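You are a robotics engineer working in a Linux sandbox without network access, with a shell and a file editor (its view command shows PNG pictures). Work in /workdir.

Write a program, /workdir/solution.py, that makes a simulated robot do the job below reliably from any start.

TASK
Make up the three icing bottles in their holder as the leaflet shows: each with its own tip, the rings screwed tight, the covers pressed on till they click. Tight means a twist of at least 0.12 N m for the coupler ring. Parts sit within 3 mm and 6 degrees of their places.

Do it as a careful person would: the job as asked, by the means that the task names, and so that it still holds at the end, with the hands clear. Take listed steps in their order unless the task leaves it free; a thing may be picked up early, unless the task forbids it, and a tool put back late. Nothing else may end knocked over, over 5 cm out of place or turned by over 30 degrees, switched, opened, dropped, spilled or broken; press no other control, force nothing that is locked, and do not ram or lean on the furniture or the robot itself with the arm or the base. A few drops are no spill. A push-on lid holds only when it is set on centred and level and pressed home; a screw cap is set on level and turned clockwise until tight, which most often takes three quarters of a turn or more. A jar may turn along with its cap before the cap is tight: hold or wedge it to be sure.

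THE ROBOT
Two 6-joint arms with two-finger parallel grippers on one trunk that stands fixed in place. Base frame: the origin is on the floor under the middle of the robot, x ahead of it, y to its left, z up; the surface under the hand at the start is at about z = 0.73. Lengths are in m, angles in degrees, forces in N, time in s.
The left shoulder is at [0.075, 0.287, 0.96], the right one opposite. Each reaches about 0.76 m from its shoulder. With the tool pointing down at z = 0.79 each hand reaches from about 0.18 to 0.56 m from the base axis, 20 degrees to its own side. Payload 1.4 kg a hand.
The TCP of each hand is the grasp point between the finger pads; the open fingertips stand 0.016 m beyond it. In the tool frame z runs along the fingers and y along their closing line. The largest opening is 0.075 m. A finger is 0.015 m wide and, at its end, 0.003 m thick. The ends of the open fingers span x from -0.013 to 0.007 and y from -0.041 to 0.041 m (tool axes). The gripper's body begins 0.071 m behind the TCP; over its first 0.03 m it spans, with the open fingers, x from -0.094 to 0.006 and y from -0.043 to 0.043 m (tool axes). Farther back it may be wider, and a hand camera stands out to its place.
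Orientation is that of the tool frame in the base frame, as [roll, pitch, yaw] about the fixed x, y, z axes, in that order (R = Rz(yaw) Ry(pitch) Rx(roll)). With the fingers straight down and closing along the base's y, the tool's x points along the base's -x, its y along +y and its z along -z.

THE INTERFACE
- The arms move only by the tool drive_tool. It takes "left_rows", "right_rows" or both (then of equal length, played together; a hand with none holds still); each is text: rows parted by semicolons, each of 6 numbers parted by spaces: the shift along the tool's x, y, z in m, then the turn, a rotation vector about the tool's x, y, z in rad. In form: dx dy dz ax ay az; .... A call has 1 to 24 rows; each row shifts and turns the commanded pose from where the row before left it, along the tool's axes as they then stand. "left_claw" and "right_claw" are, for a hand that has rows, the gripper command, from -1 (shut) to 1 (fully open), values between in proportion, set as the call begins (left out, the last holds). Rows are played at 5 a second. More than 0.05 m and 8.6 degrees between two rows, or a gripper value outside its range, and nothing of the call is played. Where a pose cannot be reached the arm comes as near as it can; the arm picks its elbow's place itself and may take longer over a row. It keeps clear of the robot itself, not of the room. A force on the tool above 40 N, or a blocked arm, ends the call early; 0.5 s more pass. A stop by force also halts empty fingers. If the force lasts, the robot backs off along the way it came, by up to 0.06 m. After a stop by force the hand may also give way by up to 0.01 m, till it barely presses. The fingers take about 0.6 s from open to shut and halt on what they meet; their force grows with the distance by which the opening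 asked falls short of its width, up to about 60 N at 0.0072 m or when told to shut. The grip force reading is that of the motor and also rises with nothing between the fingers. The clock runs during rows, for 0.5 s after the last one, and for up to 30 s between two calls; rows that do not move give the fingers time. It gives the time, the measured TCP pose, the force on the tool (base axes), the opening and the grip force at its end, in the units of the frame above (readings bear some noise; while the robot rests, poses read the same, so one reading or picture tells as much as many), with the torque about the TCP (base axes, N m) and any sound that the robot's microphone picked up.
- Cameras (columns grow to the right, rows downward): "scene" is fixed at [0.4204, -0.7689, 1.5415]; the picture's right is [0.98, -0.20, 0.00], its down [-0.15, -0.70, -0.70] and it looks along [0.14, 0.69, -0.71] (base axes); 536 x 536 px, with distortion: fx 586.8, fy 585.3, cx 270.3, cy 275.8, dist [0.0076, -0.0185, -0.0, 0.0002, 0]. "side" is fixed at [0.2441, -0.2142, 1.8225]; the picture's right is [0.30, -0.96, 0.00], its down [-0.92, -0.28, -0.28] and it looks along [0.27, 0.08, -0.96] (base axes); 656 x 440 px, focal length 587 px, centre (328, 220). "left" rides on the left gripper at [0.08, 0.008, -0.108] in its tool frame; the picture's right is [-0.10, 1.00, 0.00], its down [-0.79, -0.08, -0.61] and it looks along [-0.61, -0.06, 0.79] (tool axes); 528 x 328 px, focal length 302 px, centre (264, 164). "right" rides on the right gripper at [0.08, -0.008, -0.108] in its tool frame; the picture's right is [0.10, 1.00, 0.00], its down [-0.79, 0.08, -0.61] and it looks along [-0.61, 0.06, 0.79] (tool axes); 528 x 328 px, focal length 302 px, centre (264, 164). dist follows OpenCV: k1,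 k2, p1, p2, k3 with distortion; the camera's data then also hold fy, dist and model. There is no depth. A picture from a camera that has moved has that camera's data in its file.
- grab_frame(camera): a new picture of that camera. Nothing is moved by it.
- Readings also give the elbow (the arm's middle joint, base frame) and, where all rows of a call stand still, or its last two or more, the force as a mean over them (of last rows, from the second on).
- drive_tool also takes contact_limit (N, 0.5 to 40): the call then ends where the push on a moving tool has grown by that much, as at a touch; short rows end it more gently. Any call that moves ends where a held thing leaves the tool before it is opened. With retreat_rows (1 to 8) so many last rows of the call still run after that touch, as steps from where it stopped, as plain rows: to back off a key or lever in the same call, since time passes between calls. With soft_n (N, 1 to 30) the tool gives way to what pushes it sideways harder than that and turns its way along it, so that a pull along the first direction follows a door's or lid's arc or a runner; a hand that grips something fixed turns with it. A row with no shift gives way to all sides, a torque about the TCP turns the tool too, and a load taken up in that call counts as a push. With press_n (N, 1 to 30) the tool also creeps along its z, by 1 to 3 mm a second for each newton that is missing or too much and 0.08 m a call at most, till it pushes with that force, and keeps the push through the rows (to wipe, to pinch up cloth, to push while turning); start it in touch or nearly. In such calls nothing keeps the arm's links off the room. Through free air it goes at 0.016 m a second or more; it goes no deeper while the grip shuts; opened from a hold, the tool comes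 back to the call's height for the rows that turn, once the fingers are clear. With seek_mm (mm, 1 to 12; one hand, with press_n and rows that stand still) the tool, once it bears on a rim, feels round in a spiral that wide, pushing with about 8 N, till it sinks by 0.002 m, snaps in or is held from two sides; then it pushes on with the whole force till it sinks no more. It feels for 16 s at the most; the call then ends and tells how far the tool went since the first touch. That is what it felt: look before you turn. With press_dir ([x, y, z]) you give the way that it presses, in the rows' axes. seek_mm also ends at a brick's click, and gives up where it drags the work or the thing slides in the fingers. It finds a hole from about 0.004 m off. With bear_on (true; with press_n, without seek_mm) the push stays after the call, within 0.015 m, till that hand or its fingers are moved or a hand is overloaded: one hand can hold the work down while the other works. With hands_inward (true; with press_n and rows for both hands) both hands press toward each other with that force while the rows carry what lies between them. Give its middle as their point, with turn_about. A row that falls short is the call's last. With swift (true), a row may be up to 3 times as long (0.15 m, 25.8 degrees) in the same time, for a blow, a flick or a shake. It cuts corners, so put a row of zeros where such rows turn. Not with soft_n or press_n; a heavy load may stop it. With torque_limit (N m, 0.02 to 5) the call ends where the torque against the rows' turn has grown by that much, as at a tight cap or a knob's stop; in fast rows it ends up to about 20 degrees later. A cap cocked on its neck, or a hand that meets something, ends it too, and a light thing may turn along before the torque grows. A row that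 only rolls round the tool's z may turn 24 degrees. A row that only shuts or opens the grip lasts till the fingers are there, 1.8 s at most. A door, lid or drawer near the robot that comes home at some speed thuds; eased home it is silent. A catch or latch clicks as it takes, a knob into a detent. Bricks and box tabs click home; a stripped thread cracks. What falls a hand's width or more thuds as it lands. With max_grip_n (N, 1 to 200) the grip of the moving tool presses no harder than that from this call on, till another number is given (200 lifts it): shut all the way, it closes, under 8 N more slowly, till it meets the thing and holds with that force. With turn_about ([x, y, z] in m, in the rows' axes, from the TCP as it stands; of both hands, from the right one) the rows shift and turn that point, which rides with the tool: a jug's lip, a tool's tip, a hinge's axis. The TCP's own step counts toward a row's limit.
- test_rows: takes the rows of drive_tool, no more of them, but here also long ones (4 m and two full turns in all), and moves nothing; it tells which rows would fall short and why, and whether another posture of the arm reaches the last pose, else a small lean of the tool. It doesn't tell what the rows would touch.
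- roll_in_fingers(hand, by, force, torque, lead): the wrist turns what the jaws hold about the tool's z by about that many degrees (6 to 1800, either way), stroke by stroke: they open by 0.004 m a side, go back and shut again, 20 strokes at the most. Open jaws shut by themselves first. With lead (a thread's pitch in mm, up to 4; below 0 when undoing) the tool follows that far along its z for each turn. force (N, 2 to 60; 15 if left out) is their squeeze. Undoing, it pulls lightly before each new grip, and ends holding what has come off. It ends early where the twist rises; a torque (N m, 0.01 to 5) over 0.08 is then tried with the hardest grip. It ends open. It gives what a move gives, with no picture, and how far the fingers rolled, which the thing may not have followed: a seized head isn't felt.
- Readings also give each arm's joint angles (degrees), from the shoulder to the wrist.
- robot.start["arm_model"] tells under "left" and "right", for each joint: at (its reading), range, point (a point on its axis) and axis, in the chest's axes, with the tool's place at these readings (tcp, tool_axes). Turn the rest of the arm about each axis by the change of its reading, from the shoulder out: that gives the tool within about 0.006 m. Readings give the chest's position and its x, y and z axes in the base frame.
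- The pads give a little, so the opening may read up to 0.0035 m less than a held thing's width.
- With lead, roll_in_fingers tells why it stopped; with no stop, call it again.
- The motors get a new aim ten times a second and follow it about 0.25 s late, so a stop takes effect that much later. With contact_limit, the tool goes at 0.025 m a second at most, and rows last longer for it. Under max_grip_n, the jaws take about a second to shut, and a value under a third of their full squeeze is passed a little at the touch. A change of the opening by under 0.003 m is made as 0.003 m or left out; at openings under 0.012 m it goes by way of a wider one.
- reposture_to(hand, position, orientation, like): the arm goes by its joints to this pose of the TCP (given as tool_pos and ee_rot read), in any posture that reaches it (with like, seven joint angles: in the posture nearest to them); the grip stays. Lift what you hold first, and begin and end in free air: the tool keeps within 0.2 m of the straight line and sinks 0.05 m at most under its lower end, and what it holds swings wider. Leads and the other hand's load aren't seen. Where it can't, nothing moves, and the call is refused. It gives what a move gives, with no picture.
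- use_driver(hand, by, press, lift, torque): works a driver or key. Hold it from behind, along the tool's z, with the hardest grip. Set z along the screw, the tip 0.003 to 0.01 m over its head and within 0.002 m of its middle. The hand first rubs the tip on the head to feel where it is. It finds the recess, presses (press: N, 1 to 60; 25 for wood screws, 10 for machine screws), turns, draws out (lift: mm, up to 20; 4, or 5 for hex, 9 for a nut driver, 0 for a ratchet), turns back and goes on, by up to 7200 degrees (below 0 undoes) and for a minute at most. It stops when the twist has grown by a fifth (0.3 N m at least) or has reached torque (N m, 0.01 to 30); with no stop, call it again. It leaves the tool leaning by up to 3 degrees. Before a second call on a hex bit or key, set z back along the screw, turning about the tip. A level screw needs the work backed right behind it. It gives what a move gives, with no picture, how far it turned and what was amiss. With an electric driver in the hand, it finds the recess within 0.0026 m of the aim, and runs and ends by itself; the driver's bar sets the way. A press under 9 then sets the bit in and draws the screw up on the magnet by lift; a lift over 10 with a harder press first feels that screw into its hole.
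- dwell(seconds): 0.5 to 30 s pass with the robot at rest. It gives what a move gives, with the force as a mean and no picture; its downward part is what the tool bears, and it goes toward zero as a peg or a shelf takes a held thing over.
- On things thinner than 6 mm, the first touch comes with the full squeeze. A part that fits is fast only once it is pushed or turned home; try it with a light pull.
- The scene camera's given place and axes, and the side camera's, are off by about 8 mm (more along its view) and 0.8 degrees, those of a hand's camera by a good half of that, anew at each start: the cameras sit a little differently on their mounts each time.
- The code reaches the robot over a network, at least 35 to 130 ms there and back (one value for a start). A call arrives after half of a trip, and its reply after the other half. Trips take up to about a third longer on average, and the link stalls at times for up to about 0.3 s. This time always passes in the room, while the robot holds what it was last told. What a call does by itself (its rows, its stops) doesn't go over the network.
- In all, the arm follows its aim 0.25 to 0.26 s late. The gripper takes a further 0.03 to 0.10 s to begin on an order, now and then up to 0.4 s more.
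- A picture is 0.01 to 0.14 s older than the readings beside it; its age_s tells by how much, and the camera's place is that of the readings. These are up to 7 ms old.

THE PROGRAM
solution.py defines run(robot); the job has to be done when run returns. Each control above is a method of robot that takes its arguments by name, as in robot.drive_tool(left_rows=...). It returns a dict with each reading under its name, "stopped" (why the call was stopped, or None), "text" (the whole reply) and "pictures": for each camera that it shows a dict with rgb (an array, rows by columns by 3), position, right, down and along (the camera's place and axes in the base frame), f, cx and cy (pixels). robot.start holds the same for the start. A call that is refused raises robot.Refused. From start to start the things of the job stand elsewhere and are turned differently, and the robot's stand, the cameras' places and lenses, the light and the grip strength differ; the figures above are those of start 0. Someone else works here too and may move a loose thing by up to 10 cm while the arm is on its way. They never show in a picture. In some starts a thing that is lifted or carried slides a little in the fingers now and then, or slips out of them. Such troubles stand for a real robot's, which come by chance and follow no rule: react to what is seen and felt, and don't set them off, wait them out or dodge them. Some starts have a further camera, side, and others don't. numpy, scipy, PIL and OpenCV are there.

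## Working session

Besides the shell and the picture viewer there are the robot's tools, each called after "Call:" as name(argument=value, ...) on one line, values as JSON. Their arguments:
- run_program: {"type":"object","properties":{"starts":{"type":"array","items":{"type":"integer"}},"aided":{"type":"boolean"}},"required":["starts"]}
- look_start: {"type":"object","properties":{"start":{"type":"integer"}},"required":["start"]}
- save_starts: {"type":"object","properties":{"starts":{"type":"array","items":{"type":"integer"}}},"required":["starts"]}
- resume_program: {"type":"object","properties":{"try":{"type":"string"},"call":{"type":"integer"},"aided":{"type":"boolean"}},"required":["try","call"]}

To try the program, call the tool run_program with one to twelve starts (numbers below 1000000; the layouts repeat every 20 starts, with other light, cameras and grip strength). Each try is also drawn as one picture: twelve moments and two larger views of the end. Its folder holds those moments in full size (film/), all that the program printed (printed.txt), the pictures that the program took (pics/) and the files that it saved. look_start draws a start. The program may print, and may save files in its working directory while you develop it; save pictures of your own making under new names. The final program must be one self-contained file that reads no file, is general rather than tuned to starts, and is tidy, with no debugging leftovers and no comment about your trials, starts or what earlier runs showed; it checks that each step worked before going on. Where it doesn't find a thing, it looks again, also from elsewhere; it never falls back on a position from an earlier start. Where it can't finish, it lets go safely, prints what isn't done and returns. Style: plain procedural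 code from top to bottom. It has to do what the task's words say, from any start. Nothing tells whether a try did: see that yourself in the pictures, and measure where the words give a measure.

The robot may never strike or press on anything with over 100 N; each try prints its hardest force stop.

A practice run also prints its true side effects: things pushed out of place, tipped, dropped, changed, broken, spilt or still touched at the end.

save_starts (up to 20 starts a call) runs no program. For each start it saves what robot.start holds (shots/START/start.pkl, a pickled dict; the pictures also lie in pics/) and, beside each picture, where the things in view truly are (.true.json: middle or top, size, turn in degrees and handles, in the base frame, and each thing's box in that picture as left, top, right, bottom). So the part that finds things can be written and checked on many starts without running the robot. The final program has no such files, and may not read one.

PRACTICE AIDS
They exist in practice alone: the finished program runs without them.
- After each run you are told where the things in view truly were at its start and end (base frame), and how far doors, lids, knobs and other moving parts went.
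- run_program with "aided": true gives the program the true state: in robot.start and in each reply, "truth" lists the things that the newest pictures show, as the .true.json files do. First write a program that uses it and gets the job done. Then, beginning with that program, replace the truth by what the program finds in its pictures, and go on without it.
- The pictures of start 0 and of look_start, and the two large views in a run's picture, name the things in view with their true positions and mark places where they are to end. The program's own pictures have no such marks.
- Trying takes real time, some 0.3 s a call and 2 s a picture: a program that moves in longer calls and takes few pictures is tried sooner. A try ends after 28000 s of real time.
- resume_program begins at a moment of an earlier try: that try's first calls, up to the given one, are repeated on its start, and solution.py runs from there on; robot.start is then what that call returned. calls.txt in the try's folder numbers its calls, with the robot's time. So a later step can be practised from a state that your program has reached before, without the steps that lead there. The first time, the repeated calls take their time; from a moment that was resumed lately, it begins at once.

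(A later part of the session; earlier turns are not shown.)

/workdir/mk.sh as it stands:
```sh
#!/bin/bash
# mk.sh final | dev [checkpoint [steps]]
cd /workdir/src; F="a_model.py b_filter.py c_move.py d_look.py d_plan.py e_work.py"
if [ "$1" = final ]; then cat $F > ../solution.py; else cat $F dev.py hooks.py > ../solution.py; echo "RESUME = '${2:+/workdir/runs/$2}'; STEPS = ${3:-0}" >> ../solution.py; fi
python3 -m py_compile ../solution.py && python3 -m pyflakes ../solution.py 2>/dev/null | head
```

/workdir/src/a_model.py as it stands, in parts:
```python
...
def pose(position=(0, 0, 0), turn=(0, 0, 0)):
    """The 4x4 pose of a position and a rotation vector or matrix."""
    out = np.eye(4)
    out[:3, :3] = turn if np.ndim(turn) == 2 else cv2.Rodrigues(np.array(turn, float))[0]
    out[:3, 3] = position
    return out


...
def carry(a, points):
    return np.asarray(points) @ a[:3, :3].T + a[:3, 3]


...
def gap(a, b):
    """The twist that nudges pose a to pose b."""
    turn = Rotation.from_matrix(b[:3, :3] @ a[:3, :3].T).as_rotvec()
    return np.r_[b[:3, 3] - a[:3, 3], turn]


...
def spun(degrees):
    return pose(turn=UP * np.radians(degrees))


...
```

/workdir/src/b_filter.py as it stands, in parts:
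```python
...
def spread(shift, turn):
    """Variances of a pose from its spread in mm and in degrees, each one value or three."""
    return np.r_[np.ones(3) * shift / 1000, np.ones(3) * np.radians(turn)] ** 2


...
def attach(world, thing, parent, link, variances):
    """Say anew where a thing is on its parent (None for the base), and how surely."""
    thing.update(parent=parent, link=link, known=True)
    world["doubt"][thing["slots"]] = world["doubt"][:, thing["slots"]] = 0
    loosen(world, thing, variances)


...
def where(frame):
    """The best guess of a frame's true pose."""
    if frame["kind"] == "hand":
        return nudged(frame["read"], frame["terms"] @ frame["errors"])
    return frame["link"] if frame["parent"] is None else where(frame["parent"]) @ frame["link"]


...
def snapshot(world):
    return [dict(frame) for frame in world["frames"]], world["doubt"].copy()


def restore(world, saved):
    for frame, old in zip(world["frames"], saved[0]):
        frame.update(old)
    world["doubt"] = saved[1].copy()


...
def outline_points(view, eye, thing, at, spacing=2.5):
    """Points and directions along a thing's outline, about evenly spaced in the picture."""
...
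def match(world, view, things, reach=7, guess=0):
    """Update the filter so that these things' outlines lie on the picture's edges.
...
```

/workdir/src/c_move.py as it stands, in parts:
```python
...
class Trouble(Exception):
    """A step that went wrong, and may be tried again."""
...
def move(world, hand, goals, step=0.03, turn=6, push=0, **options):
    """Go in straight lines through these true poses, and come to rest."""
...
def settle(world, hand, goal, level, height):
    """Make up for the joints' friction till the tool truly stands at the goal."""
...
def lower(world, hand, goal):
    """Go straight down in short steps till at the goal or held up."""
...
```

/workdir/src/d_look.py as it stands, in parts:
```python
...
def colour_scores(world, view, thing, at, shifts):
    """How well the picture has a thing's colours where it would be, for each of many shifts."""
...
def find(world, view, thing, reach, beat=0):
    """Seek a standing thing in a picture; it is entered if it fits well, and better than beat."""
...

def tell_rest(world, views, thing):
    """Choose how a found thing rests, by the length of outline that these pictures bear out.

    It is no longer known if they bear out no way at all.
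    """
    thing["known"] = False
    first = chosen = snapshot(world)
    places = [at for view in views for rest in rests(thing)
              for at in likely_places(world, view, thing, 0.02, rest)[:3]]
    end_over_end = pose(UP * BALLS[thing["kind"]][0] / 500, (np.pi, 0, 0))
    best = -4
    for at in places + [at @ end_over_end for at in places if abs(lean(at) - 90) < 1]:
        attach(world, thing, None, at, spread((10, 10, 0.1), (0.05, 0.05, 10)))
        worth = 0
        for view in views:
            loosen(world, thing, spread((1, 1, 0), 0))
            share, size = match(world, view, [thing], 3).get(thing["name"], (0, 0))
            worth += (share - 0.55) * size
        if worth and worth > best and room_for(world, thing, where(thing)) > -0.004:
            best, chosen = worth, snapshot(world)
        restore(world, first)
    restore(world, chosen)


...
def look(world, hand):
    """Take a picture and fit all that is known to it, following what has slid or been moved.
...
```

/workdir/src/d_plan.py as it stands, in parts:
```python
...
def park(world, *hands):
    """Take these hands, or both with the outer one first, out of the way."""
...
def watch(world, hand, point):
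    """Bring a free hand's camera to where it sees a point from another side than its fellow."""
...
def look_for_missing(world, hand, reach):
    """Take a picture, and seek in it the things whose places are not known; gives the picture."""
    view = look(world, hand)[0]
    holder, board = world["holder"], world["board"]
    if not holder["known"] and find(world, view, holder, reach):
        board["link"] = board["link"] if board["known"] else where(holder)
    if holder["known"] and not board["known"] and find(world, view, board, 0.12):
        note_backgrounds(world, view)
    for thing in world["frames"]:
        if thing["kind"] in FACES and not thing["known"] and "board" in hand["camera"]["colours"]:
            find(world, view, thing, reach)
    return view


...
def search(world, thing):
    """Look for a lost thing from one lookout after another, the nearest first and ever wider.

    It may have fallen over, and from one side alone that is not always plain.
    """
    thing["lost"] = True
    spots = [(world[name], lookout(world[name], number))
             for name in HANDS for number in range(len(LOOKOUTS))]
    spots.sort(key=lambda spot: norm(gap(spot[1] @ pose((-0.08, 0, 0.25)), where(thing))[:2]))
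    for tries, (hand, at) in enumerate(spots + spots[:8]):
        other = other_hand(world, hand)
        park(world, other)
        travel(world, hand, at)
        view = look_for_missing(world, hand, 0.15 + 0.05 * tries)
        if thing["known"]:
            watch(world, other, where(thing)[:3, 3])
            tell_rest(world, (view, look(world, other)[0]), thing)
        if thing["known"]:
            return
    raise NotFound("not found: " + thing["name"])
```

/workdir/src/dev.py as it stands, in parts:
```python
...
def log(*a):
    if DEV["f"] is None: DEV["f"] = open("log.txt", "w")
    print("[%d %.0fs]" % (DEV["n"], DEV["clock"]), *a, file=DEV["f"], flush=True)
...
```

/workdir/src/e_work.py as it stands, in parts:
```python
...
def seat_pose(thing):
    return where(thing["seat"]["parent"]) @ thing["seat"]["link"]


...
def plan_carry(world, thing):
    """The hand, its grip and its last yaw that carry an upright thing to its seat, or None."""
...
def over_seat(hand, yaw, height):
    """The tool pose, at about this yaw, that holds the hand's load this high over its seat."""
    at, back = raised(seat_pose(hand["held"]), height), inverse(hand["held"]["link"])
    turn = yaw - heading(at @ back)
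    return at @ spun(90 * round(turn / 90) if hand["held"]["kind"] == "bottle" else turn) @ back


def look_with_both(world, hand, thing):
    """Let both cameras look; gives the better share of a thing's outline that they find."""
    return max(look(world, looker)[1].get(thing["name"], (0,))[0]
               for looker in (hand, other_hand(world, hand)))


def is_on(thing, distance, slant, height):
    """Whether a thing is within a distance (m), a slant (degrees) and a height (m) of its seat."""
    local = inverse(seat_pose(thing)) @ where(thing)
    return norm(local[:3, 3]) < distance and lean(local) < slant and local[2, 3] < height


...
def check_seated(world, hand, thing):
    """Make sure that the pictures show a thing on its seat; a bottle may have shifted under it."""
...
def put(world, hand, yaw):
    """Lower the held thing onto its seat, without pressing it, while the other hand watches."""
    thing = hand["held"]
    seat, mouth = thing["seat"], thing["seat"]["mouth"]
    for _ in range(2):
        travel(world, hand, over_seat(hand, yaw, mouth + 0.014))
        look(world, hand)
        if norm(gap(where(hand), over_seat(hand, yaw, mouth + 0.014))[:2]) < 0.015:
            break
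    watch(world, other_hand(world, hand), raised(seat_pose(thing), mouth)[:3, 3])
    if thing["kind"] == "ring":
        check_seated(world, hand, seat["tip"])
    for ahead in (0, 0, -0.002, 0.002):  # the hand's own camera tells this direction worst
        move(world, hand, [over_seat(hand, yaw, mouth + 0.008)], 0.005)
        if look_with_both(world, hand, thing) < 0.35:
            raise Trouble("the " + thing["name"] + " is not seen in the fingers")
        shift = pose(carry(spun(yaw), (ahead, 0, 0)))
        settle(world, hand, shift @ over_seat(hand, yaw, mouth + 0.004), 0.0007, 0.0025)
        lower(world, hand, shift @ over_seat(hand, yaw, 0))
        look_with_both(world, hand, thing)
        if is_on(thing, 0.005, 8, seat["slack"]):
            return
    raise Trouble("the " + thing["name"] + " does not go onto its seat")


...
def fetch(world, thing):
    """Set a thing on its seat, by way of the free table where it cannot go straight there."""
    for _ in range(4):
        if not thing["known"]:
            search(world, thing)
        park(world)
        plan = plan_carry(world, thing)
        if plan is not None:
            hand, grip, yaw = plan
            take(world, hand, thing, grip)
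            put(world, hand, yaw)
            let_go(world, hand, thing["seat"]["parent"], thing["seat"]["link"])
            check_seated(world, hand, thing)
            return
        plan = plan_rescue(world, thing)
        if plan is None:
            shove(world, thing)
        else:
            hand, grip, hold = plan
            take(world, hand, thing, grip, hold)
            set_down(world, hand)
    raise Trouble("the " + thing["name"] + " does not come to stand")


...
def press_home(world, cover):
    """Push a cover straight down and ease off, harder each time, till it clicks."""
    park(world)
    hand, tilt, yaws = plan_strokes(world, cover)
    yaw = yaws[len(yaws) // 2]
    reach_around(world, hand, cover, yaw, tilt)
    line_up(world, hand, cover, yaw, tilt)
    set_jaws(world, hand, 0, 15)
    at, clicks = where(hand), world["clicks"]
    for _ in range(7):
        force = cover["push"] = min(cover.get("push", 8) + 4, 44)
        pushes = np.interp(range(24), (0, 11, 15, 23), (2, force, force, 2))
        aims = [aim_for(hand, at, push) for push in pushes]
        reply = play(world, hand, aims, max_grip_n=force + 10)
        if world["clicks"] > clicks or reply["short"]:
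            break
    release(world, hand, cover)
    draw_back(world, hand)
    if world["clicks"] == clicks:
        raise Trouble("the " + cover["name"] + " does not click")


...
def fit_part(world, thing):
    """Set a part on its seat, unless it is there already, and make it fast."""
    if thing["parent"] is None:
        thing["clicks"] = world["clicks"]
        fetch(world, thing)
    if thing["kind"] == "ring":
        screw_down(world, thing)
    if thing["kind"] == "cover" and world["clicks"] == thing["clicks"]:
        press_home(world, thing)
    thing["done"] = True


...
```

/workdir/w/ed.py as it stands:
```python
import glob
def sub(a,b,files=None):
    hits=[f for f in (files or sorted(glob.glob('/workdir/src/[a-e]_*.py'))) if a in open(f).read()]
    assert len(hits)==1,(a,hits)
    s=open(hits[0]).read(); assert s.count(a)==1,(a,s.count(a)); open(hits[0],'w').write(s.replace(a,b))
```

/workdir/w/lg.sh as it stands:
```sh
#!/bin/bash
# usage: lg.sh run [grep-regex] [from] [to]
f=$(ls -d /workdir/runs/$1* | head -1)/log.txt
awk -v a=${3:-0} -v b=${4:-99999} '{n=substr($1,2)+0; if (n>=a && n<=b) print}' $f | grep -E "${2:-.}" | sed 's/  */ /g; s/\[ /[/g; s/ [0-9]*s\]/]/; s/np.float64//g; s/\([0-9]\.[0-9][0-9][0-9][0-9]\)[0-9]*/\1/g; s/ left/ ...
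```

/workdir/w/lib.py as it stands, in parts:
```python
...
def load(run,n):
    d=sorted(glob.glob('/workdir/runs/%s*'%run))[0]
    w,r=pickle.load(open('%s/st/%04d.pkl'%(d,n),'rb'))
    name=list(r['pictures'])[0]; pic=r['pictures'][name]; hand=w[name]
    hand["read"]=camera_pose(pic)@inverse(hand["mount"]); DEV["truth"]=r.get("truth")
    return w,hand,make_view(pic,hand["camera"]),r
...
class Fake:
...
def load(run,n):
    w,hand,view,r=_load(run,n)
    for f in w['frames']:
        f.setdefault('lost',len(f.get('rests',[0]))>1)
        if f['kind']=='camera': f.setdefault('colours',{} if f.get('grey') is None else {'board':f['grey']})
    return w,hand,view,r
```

```bash
cd /workdir; cat w/lib.py; for r in 424 433; do echo == $r; W=220 w/lg.sh 053_start$r 'FAULT|TROUBLE|PART|search|look_for_missing|find' | tail -42 | head -24; done
```

```text
import sys,glob,pickle,copy
src="".join(open('/workdir/src/'+f).read() for f in ("a_model.py","b_filter.py","c_move.py","d_look.py","d_plan.py","e_work.py","dev.py"))
exec(src)
def load(run,n):
    d=sorted(glob.glob('/workdir/runs/%s*'%run))[0]
    w,r=pickle.load(open('%s/st/%04d.pkl'%(d,n),'rb'))
    name=list(r['pictures'])[0]; pic=r['pictures'][name]; hand=w[name]
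    hand["read"]=camera_pose(pic)@inverse(hand["mount"]); DEV["truth"]=r.get("truth")
    return w,hand,make_view(pic,hand["camera"]),r
def free(w,hand,mm_=6,deg=2):
    s=hand["slots"][-6:]; w["doubt"][s,s]+=spread(mm_,deg)
class Fake:
    def __init__(s): s.reply=None
    def grab_frame(s,camera): return s.reply
def step(world,f):
    """put the recorded readings and picture of file f into world; gives the hand"""
    w,r=pickle.load(open(f,'rb')); rep={}
    for n in HANDS:
        h=w[n]; rep[n+"_tool_pos"]=h["read"][:3,3]; rep[n+"_ee_rot"]=Rotation.from_matrix(h["read"][:3,:3]).as_euler("xyz",degrees=True)
        rep[n+"_joint angles"]=np.insert(h["angles"],2,0); rep[n+"_width"]=h["width"]; rep[n+"_moment"]=np.zeros(3)
    rep["text"]=""; world.setdefault("clicks",0)
    take_readings(world,rep); world["robot"]=Fake(); world["robot"].reply=r; DEV["truth"]=r.get("truth")
    return world[list(r["pictures"])[0]]
def json_truth():
    T = [("marble bottle holder", .532, .035, -90), ("bottle board", .522, .035, -90), ("pink icing bottle", .582, .335, -84), ("green icing bottle", .542, .235, -99), ("yellow icing bottle", .472, .335, -76),
         ("gold piping tip", .597, -.15, -90), ("black piping tip", .522, -.15, -90), ("silver piping tip", .447, -.15, -90)] + [(n, x, y, -90) for n, y in (("coupler ring", -.22), ("tip cover", -.285)) for x in (.447, .522, .597)]
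    return [dict(name=n, centre=[x, y, 0], yaw=a, foot_top_z=[.73 if "board" in n else .738]) for n, x, y, a in T]

def add_things(world):
    names = ["board", "holder"] + [f"{kind} {number}" for kind in ("ring", "cover") for number in "123"]
    for colour, (finish, _) in LEAFLET.items(): names += [colour + " bottle", finish + " tip"]
    for name in names:
        kind = next(word for word in name.split() if word in BALLS)
        world[name] = add_frame(world, np.zeros(6), kind=kind, name=name, known=False, parent=None, link=pose((0.5, 0, TABLE)))
    return names
def short(n): return "".join(x[0] for x in n.split()) if " " in n else n[:2]
_load=load
def load(run,n):
    w,hand,view,r=_load(run,n)
    for f in w['frames']:
        f.setdefault('lost',len(f.get('rests',[0]))>1)
        if f['kind']=='camera': f.setdefault('colours',{} if f.get('grey') is None else {'board':f['grey']})
    return w,hand,view,r
== 424
[31] find (0) pink bottle beat 0.66 -> {} pb est [581.6 335.1 793.5] lean 0.0 true-est [0.4 -0.1 -0.5] yaw -84.0 tilt 0
[43] find (0) black tip beat 0.55 -> {} bt est [521.5 -149.9 759. ] lean 0.0 true-est [0.5 -0.1 0. ] yaw -90.0 tilt 0
[76] find (0) pink bottle beat 0.56 -> {} pb est [581.6 335.1 793.4] lean 0.0 true-est [0.4 -0.1 -0.4] yaw -84.0 tilt 0
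[76] PART green bottle cp 76
[120] PART pink bottle cp 120
[166] PART black tip cp 166
[173] find (0) silver tip beat 0.58 -> {} st est [447.2 -149.9 758.8] lean 0.0 true-est [-0.2 -0.1 0.2] yaw -90.0 tilt 0
[179] find (0) silver tip beat 0.53 -> {} st est [447.2 -149.8 758.8] lean 0.0 true-est [-0.2 -0.2 0.2] yaw -90.0 tilt 0
[179] FAULT drop black tip
[180] FAULT at 0.97 [539.5 -53.5 882.7] yaw 10.1 lean 0.6
[183] TROUBLE the black tip slipped out
[185] PART black tip cp 185
[187] look look_for_missing R [0.1 0. 0.5] [0. -0.1 0. ] ho:70 bo:82 r1:86 r2:94 r3:87 c2:89 c3:89 yb:58 gb:73 st:61 pb:74 gt:75 0.9s
[189] look look_for_missing R [0.1 2. 0.2] [-0.1 0.1 0.2] ho:68 bo:80 yb:70 gb:74 pb:68 gt:69 1.0s
[191] look look_for_missing R [0.2 0.4 -0.1] [-0.1 0.1 -0. ] ho:76 bo:79 r1:94 yb:60 gb:74 pb:75 gt:75 0.9s
[191] find (0) black tip beat 0.00 -> 0.64 bt est [651.2 -17. 750.8] lean 0.0 true-est [-54.2 -133. 8.2] yaw -90.0 tilt 0
[193] find (0) black tip beat 0.27 -> {} bt est [651. -17.1 750.8] lean 0.0 true-est [-54. -132.9 8.2] yaw -90.0 tilt 0
[193] look search L [0. -0. -0.4] [0.5 -0.4 0.3] ho:76 bo:84 r1:77 r2:76 c1:91 c3:88 yb:32 bt:11 gb:59 st:74 pb:68 gt:81 6.5s
[196] look look_for_missing L [0.7 -1. -1. ] [0. -0.1 0.1] ho:74 bo:81 r1:76 r2:79 r3:81 c1:92 c2:90 c3:88 yb:56 gb:80 st:74 pb:73 gt:72 1.2s
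[199] look look_for_missing R [-0. -0.4 0.4] [0.1 0. -0.1] ho:71 bo:80 r1:86 r2:93 r3:91 c1:85 c2:90 c3:90 yb:55 gb:71 st:56 pb:74 gt:80 1.0s
[202] look look_for_missing L [0.2 -0.8 -0.9] [-0.1 -0.1 0. ] ho:71 bo:82 r1:75 r2:76 r3:77 c1:90 c2:89 c3:90 yb:74 gb:73 st:73 pb:71 gt:74 0.9s
[204] look look_for_missing L [1.2 -1.2 0.2] [0. -0.2 0. ] ho:73 bo:80 r1:81 r2:74 r3:65 c1:89 yb:75 gb:67 st:67 pb:67 gt:71 1.1s
[207] look look_for_missing R [0.7 -0. 0.2] [0. -0.2 -0. ] ho:69 bo:86 r2:87 c1:90 c2:89 yb:81 st:85 gt:86 1.2s
[210] look look_for_missing L [0. -0.3 -0.1] [-0.1 -0.1 0.1] ho:72 bo:78 r1:66 yb:53 gb:69 pb:67 gt:67 0.8s
== 433
[279] PART gold tip cp 279
[282] look look_for_missing L [0.4 0. 0.6] [-0.1 -0.1 0.1] ho:79 bo:82 r3:75 yb:75 bt:86 gb:75 st:86 pb:58 0.8s
[284] look look_for_missing L [0.3 -0.2 0.1] [-0.1 -0.1 0. ] ho:77 bo:86 r1:82 r2:83 r3:83 c1:91 c2:91 c3:92 yb:81 bt:93 gb:74 st:84 pb:69 0.9s
[286] look look_for_missing L [0. -1. 0.3] [0.1 0. -0.1] ho:76 bo:81 r1:78 r2:79 c1:82 c3:85 yb:73 bt:95 gb:62 st:87 pb:52 1.1s
[288] look look_for_missing L [-0. -0.2 0.4] [-0.1 0.1 -0.1] ho:80 bo:81 r1:84 r2:81 r3:85 c1:92 c2:91 c3:93 yb:77 bt:84 gb:80 st:85 pb:46 0.9s
[288] find (0) gold tip beat 0.00 -> 0.62 gt est [629.8 117.7 746.8] lean 104.0 true-est [-97.8 -1.7 121.2] yaw -71.0 tilt 0
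[289] look search R [0.3 0. 0.7] [0.1 -0.4 0.2] ho:68 bo:87 r1:89 r2:88 r3:87 c1:90 c2:90 c3:90 yb:77 bt:84 gb:76 st:87 5.9s
[289] search (10) gt est [629.8 117.7 746.8] lean 104.0 true-est [-97.8 -1.7 121.2] yaw -71.0 tilt 0
[294] find (0) gold tip beat 0.23 -> {} gt est [630.1 117.8 746.8] lean 104.0 true-est [-98.1 -1.8 121.2] yaw -71.0 tilt 0
[294] TROUBLE the gold tip is not where it was
[296] PART gold tip cp 296
[298] look look_for_missing L [0.3 -0.1 0.2] [-0.1 -0.1 0.1] ho:78 bo:82 r3:67 yb:74 bt:86 gb:74 st:85 pb:51 1.2s
[300] look look_for_missing L [-0.2 -0.7 0.3] [0.1 -0. -0.1] ho:76 bo:81 r1:79 r2:82 c1:81 c3:85 yb:70 gb:62 st:86 pb:50 1.0s
[302] look look_for_missing L [-0.1 -0.8 0.3] [0. 0. -0.1] ho:78 bo:79 yb:77 bt:97 gb:80 st:89 pb:57 1.1s
[304] look look_for_missing L [-0. 0.4 0.5] [-0.1 -0. -0. ] ho:80 bo:81 r1:84 r2:85 r3:82 c1:91 c2:91 c3:93 yb:75 bt:84 gb:81 st:86 pb:43 1.0s
[304] find (0) gold tip beat 0.00 -> 0.51 gt est [649. 124.9 750.9] lean 0.0 true-est [-117. -8.9 117.1] yaw -71.0 tilt 0
[306] find (0) gold tip beat 0.21 -> {} gt est [649. 124.9 750.8] lean 0.0 true-est [-117. -8.9 117.2] yaw -71.0 tilt 0
[306] look search R [-1. -0.9 -1. ] [-0.1 0.1 -0.1] ho:85 bo:86 yb:78 bt:82 gb:66 st:84 pb:64 gt:5 3.1s
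[309] look look_for_missing L [-0.2 -0.2 0.3] [-0.2 -0.1 0. ] ho:77 bo:86 r1:83 r2:78 r3:82 c1:92 c2:90 c3:91 yb:80 gb:74 st:89 pb:72 1.3s
[312] look look_for_missing R [-0.4 0.7 -0.7] [0.1 0.1 0.1] ho:78 bo:80 r3:94 yb:81 bt:85 gb:77 st:82 pb:59 1.1s
[312] find (0) gold tip beat 0.00 -> 0.66 gt est [651.3 261.9 750.9] lean 0.0 true-est [-119.3 -145.9 117.1] yaw -71.0 tilt 0
[314] find (0) gold tip beat 0.21 -> {} gt est [651.2 261.8 750.9] lean 0.0 true-est [-119.2 -145.8 117.1] yaw -71.0 tilt 0
[314] look search L [0.5 0.3 0.3] [-0. 0. 0.2] ho:78 bo:82 gb:77 st:74 pb:62 gt:6 2.7s
[317] look look_for_missing L [0.6 -0.2 -0.1] [-0. -0.1 0.1] ho:76 bo:83 yb:76 bt:94 gb:77 st:88 pb:53 0.8s
```

```bash
cd /workdir; cat > w/seat_test.py <<'EOF'
exec(open('/workdir/w/lib2.py').read())
import sys
def seat_score(w,view,thing):
    before=snapshot(w)
    attach(w,thing,thing["seat"]["parent"],thing["seat"]["link"],spread(1,2))
    share,size=match(w,view,[thing],3).get(thing["name"],(0,0))
    full=len(outline_points(view,where(view["camera"]),thing,where(thing))[0])
    col=colour_scores(w,view,thing,where(thing),np.zeros((1,3)))[0]
    on=is_on(thing,0.004,6,0.004)
    restore(w,before)
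    return share,size,full,col,on
for run in sys.argv[1:]:
    lines=open('/workdir/runs/%s/log.txt'%run).read().split('\n')
    cur=None; cnt=0
    for l in lines:
        m=re.match(r'\[(\d+) \d+s\] (.*)',l)
        if not m: continue
        n=int(m[1]); t=m[2]
        if t.startswith('PART'): cur=' '.join(t.split()[1:3]); cnt=0
        if t.startswith('look look_for_missing') and cur:
            cnt+=1
            if cnt>6: continue
            w,hand,view,r=load(run,n); w['robot']=Fake(); w['robot'].reply=r
            thing=w[cur]
            view,_=look(w,hand)
            s=seat_score(w,view,thing)
            print(run[-3:],n,cur,'share %.2f size %d/%d col %.2f on %s'%s,'-> %.2f'%(s[0]*min(1,1.6*s[3])),flush=True)
EOF
export OMP_NUM_THREADS=1 OPENBLAS_NUM_THREADS=1
(timeout 560 python3 w/seat_test.py 053_start424 053_start425 053_start426 053_start427 053_start428 053_start429 > w/s1.txt 2>&1 &
timeout 560 python3 w/seat_test.py 053_start433 053_start430 053_start431 053_start432 053_start434 053_start435 > w/s2.txt 2>&1; wait); cat w/s1.txt w/s2.txt
```

```text
424 187 black tip share 0.85 size 48/67 col 0.55 on True -> 0.74
424 189 black tip share 0.92 size 30/75 col 0.32 on True -> 0.47
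424 191 black tip share 0.82 size 66/92 col 0.31 on True -> 0.40
424 196 black tip share 0.90 size 42/81 col 0.33 on True -> 0.47
424 199 black tip share 0.94 size 35/82 col 0.59 on True -> 0.89
424 202 black tip share 0.00 size 0/63 col 0.34 on True -> 0.00
425 46 yellow bottle share 0.27 size 118/218 col 0.00 on True -> 0.00
425 255 silver tip share 0.44 size 15/64 col 0.54 on True -> 0.38
425 371 ring 3 share 0.06 size 9/60 col 0.11 on True -> 0.01
425 408 ring 3 share 0.38 size 9/63 col 0.00 on True -> 0.00
425 459 ring 3 share 0.00 size 0/65 col 0.07 on True -> 0.00
425 588 ring 1 share 0.16 size 43/56 col 0.00 on True -> 0.00
425 630 ring 1 share 0.00 size 0/64 col 0.15 on True -> 0.00
426 47 yellow bottle share 0.29 size 40/166 col 0.00 on True -> 0.00
426 459 ring 3 share 0.25 size 42/58 col 0.00 on True -> 0.00
426 608 cover 3 share 0.09 size 17/26 col 0.01 on True -> 0.00
427 93 green bottle share 0.20 size 111/202 col 0.01 on True -> 0.00
427 201 black tip share 0.23 size 40/85 col 0.00 on True -> 0.00
427 271 silver tip share 0.44 size 49/66 col 0.00 on True -> 0.00
427 310 silver tip share 0.00 size 0/71 col 0.41 on True -> 0.00
427 351 silver tip share 0.00 size 0/71 col 0.36 on True -> 0.00
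427 410 gold tip share 0.21 size 46/63 col 0.01 on True -> 0.00
427 412 gold tip share 0.16 size 31/53 col 0.05 on True -> 0.01
427 447 gold tip share 0.00 size 0/74 col 0.02 on True -> 0.00
427 487 gold tip share 0.00 size 0/72 col 0.00 on True -> 0.00
427 664 ring 2 share 0.17 size 41/56 col 0.00 on True -> 0.00
428 457 ring 1 share 0.00 size 0/65 col 0.42 on True -> 0.00
428 532 cover 3 share 0.00 size 0/28 col 0.00 on True -> 0.00
428 571 cover 3 share 0.00 size 0/31 col 0.00 on True -> 0.00
428 610 cover 3 share 0.00 size 0/31 col 0.00 on True -> 0.00
428 677 cover 1 share 0.04 size 27/27 col 0.03 on True -> 0.00
429 94 green bottle share 0.20 size 108/203 col 0.01 on True -> 0.00
429 203 black tip share 0.40 size 34/87 col 0.00 on True -> 0.00
429 238 black tip share 0.00 size 0/73 col 0.12 on True -> 0.00
429 279 black tip share 0.00 size 0/75 col 0.10 on True -> 0.00
429 337 silver tip share 0.00 size 0/65 col 0.33 on True -> 0.00
429 401 gold tip share 0.44 size 10/73 col 0.01 on True -> 0.00
429 403 gold tip share 0.31 size 55/96 col 0.01 on True -> 0.00
429 405 gold tip share 0.26 size 27/89 col 0.03 on True -> 0.01
429 407 gold tip share 0.30 size 81/114 col 0.00 on True -> 0.00
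433 88 green bottle share 0.23 size 101/189 col 0.01 on True -> 0.00
433 282 gold tip share 0.76 size 39/83 col 0.58 on True -> 0.71
433 284 gold tip share 0.87 size 9/71 col 0.05 on True -> 0.07
433 286 gold tip share 0.90 size 60/90 col 0.49 on True -> 0.70
433 288 gold tip share 0.79 size 77/107 col 0.46 on True -> 0.59
433 298 gold tip share 0.75 size 56/84 col 0.60 on True -> 0.72
433 300 gold tip share 0.81 size 67/91 col 0.54 on True -> 0.70
433 302 gold tip share 0.80 size 60/84 col 0.59 on True -> 0.76
433 304 gold tip share 0.83 size 77/106 col 0.45 on True -> 0.59
433 309 gold tip share 0.69 size 13/70 col 0.01 on True -> 0.01
433 312 gold tip share 0.79 size 56/78 col 0.53 on True -> 0.67
430 252 gold tip share 0.23 size 57/79 col 0.03 on True -> 0.01
430 255 gold tip share 0.28 size 80/110 col 0.00 on True -> 0.00
431 275 gold tip share 0.30 size 19/95 col 0.00 on True -> 0.00
432 487 cover 1 share 0.08 size 22/35 col 0.01 on True -> 0.00
432 547 cover 3 share 0.05 size 27/27 col 0.02 on True -> 0.00
432 583 cover 3 share 0.00 size 0/31 col 0.00 on True -> 0.00
432 621 cover 3 share 0.00 size 0/31 col 0.00 on True -> 0.00
432 686 cover 2 share 0.00 size 0/28 col 0.00 on True -> 0.00
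434 402 ring 1 share 0.11 size 42/56 col 0.00 on True -> 0.00
434 448 ring 1 share 0.00 size 0/64 col 0.43 on True -> 0.00
434 488 ring 1 share 0.00 size 0/65 col 0.00 on True -> 0.00
434 560 cover 3 share 0.00 size 0/27 col 0.00 on True -> 0.00
434 600 cover 3 share 0.00 size 0/30 col 0.00 on True -> 0.00
434 645 cover 3 share 0.00 size 0/30 col 0.00 on True -> 0.00
435 46 yellow bottle share 0.23 size 43/165 col 0.00 on True -> 0.00
435 301 gold tip share 0.17 size 47/66 col 0.01 on True -> 0.00
435 303 gold tip share 0.17 size 33/56 col 0.03 on True -> 0.01
435 305 gold tip share 0.28 size 59/82 col 0.02 on True -> 0.01
```

```bash
cd /workdir; cp -r src old/src_053; cat > w/e54.py <<'EOF'
exec(open('/workdir/w/ed.py').read())
sub('''    for ahead in (0, 0, -0.002, 0.002):  # the hand's own camera tells this direction worst
        move(world, hand, [over_seat(hand, yaw, mouth + 0.008)], 0.005)
        if look_with_both(world, hand, thing) < 0.35:
            raise Trouble("the " + thing["name"] + " is not seen in the fingers")
        shift = pose(carry(spun(yaw), (ahead, 0, 0)))
        settle(world, hand, shift @ over_seat(hand, yaw, mouth + 0.004), 0.0007, 0.0025)
        lower(world, hand, shift @ over_seat(hand, yaw, 0))
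        look_with_both(world, hand, thing)
        if is_on(thing, 0.005, 8, seat["slack"]):
            return
    raise Trouble("the " + thing["name"] + " does not go onto its seat")
''','''    height = mouth
    for ahead in (0, 0, -0.002, 0.002):  # the hand's own camera tells this direction worst
        move(world, hand, [over_seat(hand, yaw, height + 0.008)], 0.005)
        if look_with_both(world, hand, thing) < 0.35:
            raise Trouble("the " + thing["name"] + " is not seen in the fingers")
        shift = pose(carry(spun(yaw), (ahead, 0, 0)))
        settle(world, hand, shift @ over_seat(hand, yaw, height + 0.004), 0.0007, 0.0025)
        lower(world, hand, shift @ over_seat(hand, yaw, 0))
        look_with_both(world, hand, thing)
        if is_on(thing, 0.009, 8, seat["slack"]):
            return
        height = np.clip(gap(seat_pose(thing), where(thing))[2], 0, mouth)
    if not is_on(thing, 0.009, 8, 0.003):  # a ring this low may have caught its thread
        raise Trouble("the " + thing["name"] + " does not go onto its seat")
''')
sub('''def tell_rest(world, views, thing):''','''def find_on_seat(world, view, thing):
    """Enter a lost thing on its seat if the picture shows it there; gives whether it does."""
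    before = snapshot(world)
    attach(world, thing, thing["seat"]["parent"], thing["seat"]["link"], spread(1, 2))
    share, size = match(world, view, [thing], 3).get(thing["name"], (0, 0))
    colour = colour_scores(world, view, thing, where(thing), np.zeros((1, 3)))[0]
    if share < 0.6 or size < 20 or colour < 0.2:
        restore(world, before)
    return thing["known"]


def tell_rest(world, views, thing):''')
sub('''            find(world, view, thing, reach)
    return view
''','''            if not (thing["lost"] and find_on_seat(world, view, thing)):
                find(world, view, thing, reach)
    return view
''')
sub('''        if thing["known"]:
            watch(world, other, where(thing)[:3, 3])
            tell_rest(world, (view, look(world, other)[0]), thing)
''','''        if thing["known"]:
            watch(world, other, where(thing)[:3, 3])
        if thing["known"] and thing["parent"] is None:
            tell_rest(world, (view, look(world, other)[0]), thing)
''')
sub('''            search(world, thing)
        park(world)
        plan = plan_carry(world, thing)
''','''            search(world, thing)
        if thing["parent"] is not None:
            check_seated(world, world["left"], thing)
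            return
        park(world)
        plan = plan_carry(world, thing)
''')
sub('''    if thing["parent"] is None:
        thing["clicks"] = world["clicks"]
        fetch(world, thing)
''','''    clicks = thing.setdefault("clicks", world["clicks"])
    if thing["parent"] is None:
        fetch(world, thing)
''')
sub('''world["clicks"] == thing["clicks"]:''','''world["clicks"] == clicks:''')
EOF
python3 w/e54.py; ls runs/053_start424/cp_* runs/053_start433/cp_* runs/053_start426/cp_* runs/053_start428/cp_* | tr '\n' ' '; sed -n 176,190p runs/053_start424/calls.txt | cut -c1-150;  W=200 w/lg.sh 053_start433 'FAULT|TROUBLE|PART'; sed -n 430,440p runs/053_start431/calls.txt | cut -c1-150
```

```text
runs/053_start424/cp_0026.pkl runs/053_start424/cp_0076.pkl runs/053_start424/cp_0120.pkl runs/053_start424/cp_0166.pkl runs/053_start424/cp_0185.pkl runs/053_start426/cp_0026.pkl runs/053_start426/cp_0045.pkl runs/053_start426/cp_0095.pkl runs/053_start426/cp_0137.pkl runs/053_start426/cp_0183.pkl runs/053_start426/cp_0217.pkl runs/053_start426/cp_0253.pkl runs/053_start426/cp_0294.pkl runs/053_start426/cp_0382.pkl runs/053_start426/cp_0434.pkl runs/053_start426/cp_0456.pkl runs/053_start426/cp_0509.pkl runs/053_start426/cp_0545.pkl runs/053_start426/cp_0586.pkl runs/053_start426/cp_0606.pkl runs/053_start428/cp_0026.pkl runs/053_start428/cp_0071.pkl runs/053_start428/cp_0116.pkl runs/053_start428/cp_0159.pkl runs/053_start428/cp_0197.pkl runs/053_start428/cp_0249.pkl runs/053_start428/cp_0292.pkl runs/053_start428/cp_0343.pkl runs/053_start428/cp_0433.pkl runs/053_start428/cp_0454.pkl runs/053_start428/cp_0508.pkl runs/053_start428/cp_0530.pkl runs/053_start428/cp_0656.pkl runs/053_start428/cp_0675.pkl runs/053_start428/cp_0681.pkl runs/053_start433/cp_0026.pkl runs/053_start433/cp_0067.pkl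 runs/053_start433/cp_0086.pkl runs/053_start433/cp_0135.pkl runs/053_start433/cp_0181.pkl runs/053_start433/cp_0225.pkl runs/053_start433/cp_0261.pkl runs/053_start433/cp_0279.pkl runs/053_start433/cp_0296.pkl 176 276.2 s drive_tool
177 277.0 s drive_tool
178 279.0 s drive_tool
179 279.1 s grab_frame
180 285.6 s drive_tool
181 286.9 s drive_tool
182 288.5 s dwell
183 290.7 s drive_tool
184 291.9 s drive_tool
185 294.0 s drive_tool
186 297.3 s drive_tool
187 297.4 s grab_frame
188 309.1 s drive_tool
189 309.2 s grab_frame
190 321.4 s drive_tool
[26] PART yellow bottle cp 26
[67] PART green bottle cp 67
[80] FAULT drop green bottle
[81] FAULT at 0.21 [535.9 242.4 788.9] yaw -8.0 lean 0.4
[84] TROUBLE the green bottle slipped out
[86] PART green bottle cp 86
[135] PART pink bottle cp 135
[181] PART black tip cp 181
[225] PART silver tip cp 225
[261] PART gold tip cp 261
[274] FAULT drop gold tip
[276] FAULT at 0.94 [530.3 122.6 916.6] yaw 20.2 lean 0.6
[279] TROUBLE the gold tip slipped out
[279] PART gold tip cp 279
[294] TROUBLE the gold tip is not where it was
[296] PART gold tip cp 296
430 667.6 s grab_frame
431 669.5 s drive_tool
432 670.6 s drive_tool
433 672.6 s drive_tool
434 672.7 s grab_frame
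435 673.9 s grab_frame
436 678.8 s drive_tool
437 684.0 s drive_tool
438 687.2 s drive_tool
439 693.2 s drive_tool
440 694.0 s drive_tool
```

```bash
cd /workdir; cat > w/e55.py <<'EOF'
exec(open('/workdir/w/ed.py').read())
sub('''        if thing["known"] and thing["parent"] is None:
            tell_rest(world, (view, look(world, other)[0]), thing)
''','''            if thing["parent"] is None:
                tell_rest(world, (view, look(world, other)[0]), thing)
            else:
                check_seated(world, hand, thing)
''')
sub('''        if thing["parent"] is not None:
            check_seated(world, world["left"], thing)
            return
''','''        if thing["parent"] is not None:  # it has fallen onto its seat
            return
''')
EOF
python3 w/e55.py; ./mk.sh dev 053_start424/cp_0185.pkl 5; tail -3 solution.py
```

```text
        _run(Spy(robot))
    log("END")
RESUME = '/workdir/runs/053_start424/cp_0185.pkl'; STEPS = 5
```

Call:
resume_program(try="053_start424", call=185, aided=true)

```text
start 424: the program ran to its end; ended at 381 s after 49 calls; force stops 0; side effects: none; picture: runs/054_start424/film.png
truly, at the start (base frame, m): marble bottle holder middle [0.532, 0.035, 0.761], turned -90.0 degrees; pink icing bottle middle [0.582, 0.335, 0.793], turned -84.0 degrees; gold piping tip middle [0.597, -0.15, 0.759], turned -90.0 degrees; green icing bottle middle [0.542, 0.235, 0.793], turned -99.0 degrees; silver piping tip middle [0.447, -0.15, 0.759], turned -90.0 degrees; yellow icing bottle middle [0.472, 0.335, 0.793], turned -76.0 degrees; black piping tip middle [0.522, -0.15, 0.759], turned -90.0 degrees; coupler ring middle [0.447, -0.22, 0.746], turned 180.0 degrees; tip cover middle [0.447, -0.285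, 0.748], turned 180.0 degrees; coupler ring middle [0.522, -0.22, 0.746], turned 180.0 degrees; tip cover middle [0.522, -0.285, 0.748], turned 180.0 degrees; coupler ring middle [0.597, -0.22, 0.746], turned 180.0 degrees; tip cover middle [0.597, -0.285, 0.748], turned 180.0 degrees; bottle board middle [0.522, 0.035, 0.734], turned -90.0 degrees
truly, at the end (base frame, m): marble bottle holder middle [0.532, 0.035, 0.761], turned -90.0 degrees; pink icing bottle middle [0.531, 0.117, 0.802], turned -90.0 degrees; gold piping tip middle [0.597, -0.15, 0.759], turned -90.0 degrees; green icing bottle middle [0.533, 0.035, 0.802], turned -90.0 degrees; silver piping tip middle [0.534, 0.034, 0.868], turned -81.0 degrees; yellow icing bottle middle [0.533, -0.048, 0.802], turned -90.0 degrees; black piping tip middle [0.532, -0.048, 0.868], turned -82.0 degrees; coupler ring middle [0.447, -0.22, 0.746], turned 180.0 degrees; tip cover middle [0.447, -0.285, 0.748], turned 180.0 degrees; coupler ring middle [0.522, -0.22, 0.746], turned 180.0 degrees; tip cover middle [0.522, -0.285, 0.748], turned 180.0 degrees; coupler ring middle [0.597, -0.22, 0.746], turned 180.0 degrees; tip cover middle [0.597, -0.285, 0.748], turned 180.0 degrees
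```

```bash
cd /workdir; W=200 w/lg.sh 054_start424 . 185 196; ./mk.sh dev 053_start431/cp_0435.pkl 9
```

```text
[185] PART black tip cp 185
[187] look look_for_missing R [0.1 0.1 0.5] [0.1 -0.1 -0. ] ho:70 bo:82 r1:87 r2:94 r3:87 c2:90 c3:90 yb:57 gb:72 st:63 pb:75 gt:74 0.9s
[188] watch (1) [492.2 76.5 934.9] yaw -69.5 lean 130.1
[189] look check_seated R [-0.1 0. 0.4] [0. 0.1 0. ] ho:69 bo:82 r1:86 r2:93 r3:87 c2:90 c3:90 yb:77 bt:85 gb:74 st:64 pb:74 gt:73 1.1s
[189] bt est [532.6 -47.7 867.3] lean 0.2 true-est [-0.6 -0.3 0.7] yaw -82.0 tilt 0
[190] look check_seated L [0.2 -0.1 -0.8] [0.5 -0.4 0.3] ho:61 bo:82 r2:79 r3:72 c1:89 c2:91 yb:71 bt:84 gb:69 st:73 2.1s
[190] bt est [532.4 -47.7 867.3] lean 0.1 true-est [-0.4 -0.3 0.7] yaw -82.0 tilt 0
[190] check_seated (2) black tip [-0.1 0.1 0.2] [-0.2 -0.1 0. ]
[190] search (5) bt est [532.4 -47.7 867.3] lean 0.1 true-est [-0.4 -0.3 0.7] yaw -82.0 tilt 0
[190] PART silver tip cp 190
[192] plan_carry (0) silver tip ('left', '[448.3 -150. 759.9] yaw -40.0 lean 145.0', -30)
[195] look take L [1.1 1. -2.5] [0.1 -0. 0.1] ho:64 bo:86 r1:73 r2:81 r3:79 c1:92 c2:93 c3:92 yb:61 st:69 gt:72 0.8s
[195] st est [446.7 -149.9 758.8] lean 0.0 true-est [0.3 -0.1 0.2] yaw -90.0 tilt 0
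```

Call:
resume_program(try="053_start431", call=435, aided=true)

```text
start 431: the program ran to its end; ended at 999 s after 156 calls; force stops 0; side effects: none; picture: runs/055_start431/film.png
truly, at the start (base frame, m): marble bottle holder middle [0.532, 0.035, 0.761], turned -90.0 degrees; pink icing bottle middle [0.582, 0.335, 0.793], turned -84.0 degrees; gold piping tip middle [0.597, -0.15, 0.759], turned -90.0 degrees; green icing bottle middle [0.542, 0.235, 0.793], turned -99.0 degrees; silver piping tip middle [0.447, -0.15, 0.759], turned -90.0 degrees; yellow icing bottle middle [0.472, 0.335, 0.793], turned -76.0 degrees; black piping tip middle [0.522, -0.15, 0.759], turned -90.0 degrees; coupler ring middle [0.447, -0.22, 0.746], turned 180.0 degrees; tip cover middle [0.447, -0.285, 0.748], turned 180.0 degrees; coupler ring middle [0.522, -0.22, 0.746], turned 180.0 degrees; tip cover middle [0.522, -0.285, 0.748], turned 180.0 degrees; coupler ring middle [0.597, -0.22, 0.746], turned 180.0 degrees; tip cover middle [0.597, -0.285, 0.748], turned 180.0 degrees; bottle board middle [0.522, 0.035, 0.734], turned -90.0 degrees
truly, at the end (base frame, m): marble bottle holder middle [0.532, 0.035, 0.761], turned -90.0 degrees; pink icing bottle middle [0.533, 0.117, 0.802], turned -91.0 degrees; gold piping tip middle [0.533, 0.117, 0.868], turned -101.0 degrees; green icing bottle middle [0.531, 0.036, 0.802], turned -90.0 degrees; silver piping tip middle [0.531, 0.035, 0.868], turned -140.0 degrees; yellow icing bottle middle [0.532, -0.047, 0.802], turned -91.0 degrees; black piping tip middle [0.533, -0.047, 0.868], turned -82.0 degrees; coupler ring middle [0.533, 0.117, 0.844], turned -151.0 degrees; tip cover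 middle [0.447, -0.285, 0.748], turned 180.0 degrees; coupler ring middle [0.531, 0.036, 0.853], turned -169.0 degrees; tip cover middle [0.522, -0.285, 0.748], turned 180.0 degrees; coupler ring middle [0.532, -0.047, 0.853], turned -170.0 degrees; tip cover middle [0.597, -0.285, 0.748], turned 180.0 degrees; bottle board middle [0.522, 0.035, 0.734], turned -90.0 degrees
```

```bash
cd /workdir; ls runs | tail -3; W=200 w/lg.sh 055_start431 'is_on|lower|TROUBLE|check_seated \(|twist|END|PART' ; cat runs/055_start431/printed.txt; tail -1 solution.py
```

```text
053_start435
054_start424
055_start431
[435] PART ring 1 cp 435
[456] check_seated (2) gold tip [0.9 0. 0.4] [-0.1 -0.4 0. ]
[482] lower (18) bearing 3.9 L at [523.1 117. 861. ] yaw -19.9 lean 135.1 miss [-0.8 -1.5 0.5] [-0. 0.1 -0.1] lag [-2.3 -2. -4.5] [-0.6 0.7 -0. ] F [-1.0, 0.1, -1.4] w 36.7 g 16.7
[484] is_on (0) ring 1 True [0.8 -0.1 0.4] [-0.6 -0.7 30.8]
[489] check_seated (2) ring 1 [0.6 0.2 -0.6] [-0.5 0.2 -0. ]
[587] twist_tight (9) True friction 0.03 height 88.9
[591] END
RESUME = '/workdir/runs/053_start431/cp_0435.pkl'; STEPS = 9
```

```bash
cd /workdir; cat > src/inject3.py <<'EOF'

# ---- fault injection (development only): the first lowerings of a part are aimed off
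OFFS = [(0.004, 0.002, 0), (-0.003, 0.004, 0)]
_lower3 = lower
def lower(world, hand, goal):
    if OFFS:
        off = OFFS.pop(0); log("FAULT off", off)
        settle(world, hand, pose(off) @ where(hand), 0.0007, 0.0025)
        goal = pose(off) @ goal
    _lower3(world, hand, goal)
def screw_down(world, ring): pass
EOF
./mk.sh dev 053_start431/cp_0435.pkl 9; cat src/inject3.py >> solution.py
```

```text
(no output)
```

Call:
resume_program(try="053_start431", call=435, aided=true)

```text
start 431: the program ran to its end; ended at 800 s after 95 calls; force stops 0; side effects: none; picture: runs/056_start431/film.png
truly, at the start (base frame, m): marble bottle holder middle [0.532, 0.035, 0.761], turned -90.0 degrees; pink icing bottle middle [0.582, 0.335, 0.793], turned -84.0 degrees; gold piping tip middle [0.597, -0.15, 0.759], turned -90.0 degrees; green icing bottle middle [0.542, 0.235, 0.793], turned -99.0 degrees; silver piping tip middle [0.447, -0.15, 0.759], turned -90.0 degrees; yellow icing bottle middle [0.472, 0.335, 0.793], turned -76.0 degrees; black piping tip middle [0.522, -0.15, 0.759], turned -90.0 degrees; coupler ring middle [0.447, -0.22, 0.746], turned 180.0 degrees; tip cover middle [0.447, -0.285, 0.748], turned 180.0 degrees; coupler ring middle [0.522, -0.22, 0.746], turned 180.0 degrees; tip cover middle [0.522, -0.285, 0.748], turned 180.0 degrees; coupler ring middle [0.597, -0.22, 0.746], turned 180.0 degrees; tip cover middle [0.597, -0.285, 0.748], turned 180.0 degrees; bottle board middle [0.522, 0.035, 0.734], turned -90.0 degrees
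truly, at the end (base frame, m): marble bottle holder middle [0.532, 0.035, 0.761], turned -90.0 degrees; pink icing bottle middle [0.533, 0.118, 0.802], turned -91.0 degrees; gold piping tip middle [0.533, 0.118, 0.868], turned -98.0 degrees; green icing bottle middle [0.531, 0.036, 0.802], turned -90.0 degrees; silver piping tip middle [0.531, 0.035, 0.868], turned -140.0 degrees; yellow icing bottle middle [0.532, -0.047, 0.802], turned -91.0 degrees; black piping tip middle [0.533, -0.047, 0.868], turned -82.0 degrees; coupler ring middle [0.533, 0.118, 0.853], turned 150.0 degrees; tip cover middle [0.447, -0.285, 0.748], turned 180.0 degrees; coupler ring middle [0.531, 0.036, 0.853], turned -169.0 degrees; tip cover middle [0.522, -0.285, 0.748], turned 180.0 degrees; coupler ring middle [0.532, -0.047, 0.853], turned -170.0 degrees; tip cover middle [0.597, -0.285, 0.748], turned 180.0 degrees; bottle board middle [0.522, 0.035, 0.734], turned -90.0 degrees
```

```bash
cd /workdir; W=220 w/lg.sh 056_start431 . 458 540
```

```text
[459] look put L [0. -0.7 0.3] [0. 0. -0.] bo:80 r2:73 r3:76 yb:72 bt:60 gb:66 st:79 pb:62 gt:65 r1:76 1.1s
[459] r1 est [532.8 114.7 906.6] lean 0.1 true-est [-0.8 0.3 0.4] yaw -158.0 tilt 0
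[460] look put R [-0.1 -1.1 -1.2] [0.1 0. -0. ] bo:82 st:84 pb:78 gt:76 r1:69 1.9s
[460] r1 est [532.8 114.7 906.8] lean 0.2 true-est [-0.8 0.3 0.2] yaw -158.0 tilt 0
[461] settle (1) L at [519.7 115.9 909.8] yaw -20.1 lean 134.9 miss [0.6 0. -1.2] [-0. 0.1 0.1] lag [0.7 1. -2.7] [-0. 0.3 0.2] F [1.9, -1.3, 0.2] w 36.0 g 11.0
[461] FAULT off (0.004, 0.002, 0)
[463] settle (2) L at [524. 118.4 908.1] yaw -19.8 lean 134.9 miss [-0.4 -0.5 1.7] [-0.2 0. -0.3] lag [1. -0. -0.2] [-0.3 0.3 -0.1] F [-0.6, 1.0, -0.1] w 36.0 g 11.1
[492] lower (29) bearing 16.3 L at [524.7 117. 862.5] yaw -20.1 lean 134.8 miss [-0.5 1. -0.8] [0.1 0.1 0.1] lag [-10.7 4.6 -16.8] [1.3 3. 0.2] F [-2.0, -0.8, 4.4] w 36.0 g 11.0
[493] look put L [-0.1 -0.3 1.6] [-0.2 -0.2 0.1] ho:77 r2:77 r3:80 yb:71 bt:66 gb:75 st:72 pb:69 gt:65 r1:82 1.4s
[493] r1 est [537.3 116.9 855.5] lean 0.4 true-est [-0.3 0.1 1.5] yaw -158.0 tilt 1
[494] look put R [-1.8 -1.2 -0.4] [-0.1 0.1 -0.2] bo:81 st:74 pb:68 gt:34 r1:66 4.2s
[494] r1 est [537. 117.1 855.6] lean 0.3 true-est [0. -0.1 1.4] yaw -158.0 tilt 1
[494] is_on (0) ring 1 False [4.1 0.6 2.4] [-0.2 -0.2 31.3]
[496] look put L [0.2 0.8 -0.3] [0.2 0. 0.1] ho:76 r2:78 r3:77 yb:73 bt:74 gb:73 st:77 pb:68 gt:61 r1:82 1.1s
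[496] r1 est [533.1 118.6 857.8] lean 1.1 true-est [-0.1 0.4 1.2] yaw -158.0 tilt 2
[497] look put R [0.2 -1.1 -0.5] [-0. 0. -0.1] bo:81 st:77 pb:76 gt:80 r1:79 2.0s
[497] r1 est [533. 118.7 857.9] lean 1.1 true-est [0. 0.3 1.1] yaw -158.0 tilt 2
[499] settle (2) L at [520.3 116.3 868.5] yaw -20.0 lean 134.8 miss [0.3 -0.2 -0.4] [-0. -0.1 0. ] lag [1.1 -1.4 2.9] [-0.2 -0.5 0.3] F [0.7, -0.3, 0.4] w 36.0 g 11.4
[499] FAULT off (-0.003, 0.004, 0)
[508] settle (9) L at [518. 120.2 869.7] yaw -20.1 lean 134.5 miss [-0.7 0.1 -1.3] [0.1 0.2 0.1] lag [-1.7 2.4 -1. ] [0.3 0.4 0.5] F [1.4, -0.6, 0.0] w 36.0 g 10.7
[521] lower (13) bearing 12.3 L at [518.5 118.8 861.2] yaw -20.1 lean 134.5 miss [-0.9 1.3 0.4] [0. 0.2 0.1] lag [-11. 4.4 -12.9] [1. 3.1 0.3] F [-1.5, 1.4, 2.4] w 36.0 g 10.9
[522] look put L [0.6 -0.4 1.6] [-0.1 -0.1 0.1] ho:75 r2:75 r3:84 yb:69 bt:73 gb:76 st:72 pb:67 gt:60 r1:79 1.4s
[522] r1 est [531.5 118.7 854.3] lean 0.7 true-est [-0.5 0.3 0.7] yaw -159.0 tilt 1
[523] look put R [-0.1 -1.4 -0.4] [-0. 0. -0.1] bo:81 st:72 pb:70 gt:46 r1:71 3.1s
[523] r1 est [531.5 118.7 854.4] lean 0.9 true-est [-0.5 0.3 0.6] yaw -159.0 tilt 1
[523] is_on (0) ring 1 True [-1.2 2.1 1.2] [-0.4 -0.9 31.5]
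[527] look check_seated L [-0.2 -0.2 0.1] [0.1 0.1 -0.1] ho:72 r1:76 r2:73 r3:78 c3:94 yb:74 bt:78 gb:77 st:78 pb:66 gt:57 0.9s
[527] r1 est [532.5 117.9 852.7] lean 0.2 true-est [0.5 0.1 0.3] yaw 150.0 tilt 0
[528] look check_seated R [0.1 -1.1 -0.6] [-0. 0. -0.1] bo:81 r1:78 st:78 pb:59 gt:67 1.2s
[528] r1 est [532.9 117.9 852.6] lean 0.3 true-est [0.1 0.1 0.4] yaw 150.0 tilt 0
[528] check_seated (2) ring 1 [0.3 0.1 -0.6] [-0.2 0. -0. ]
[530] END
```

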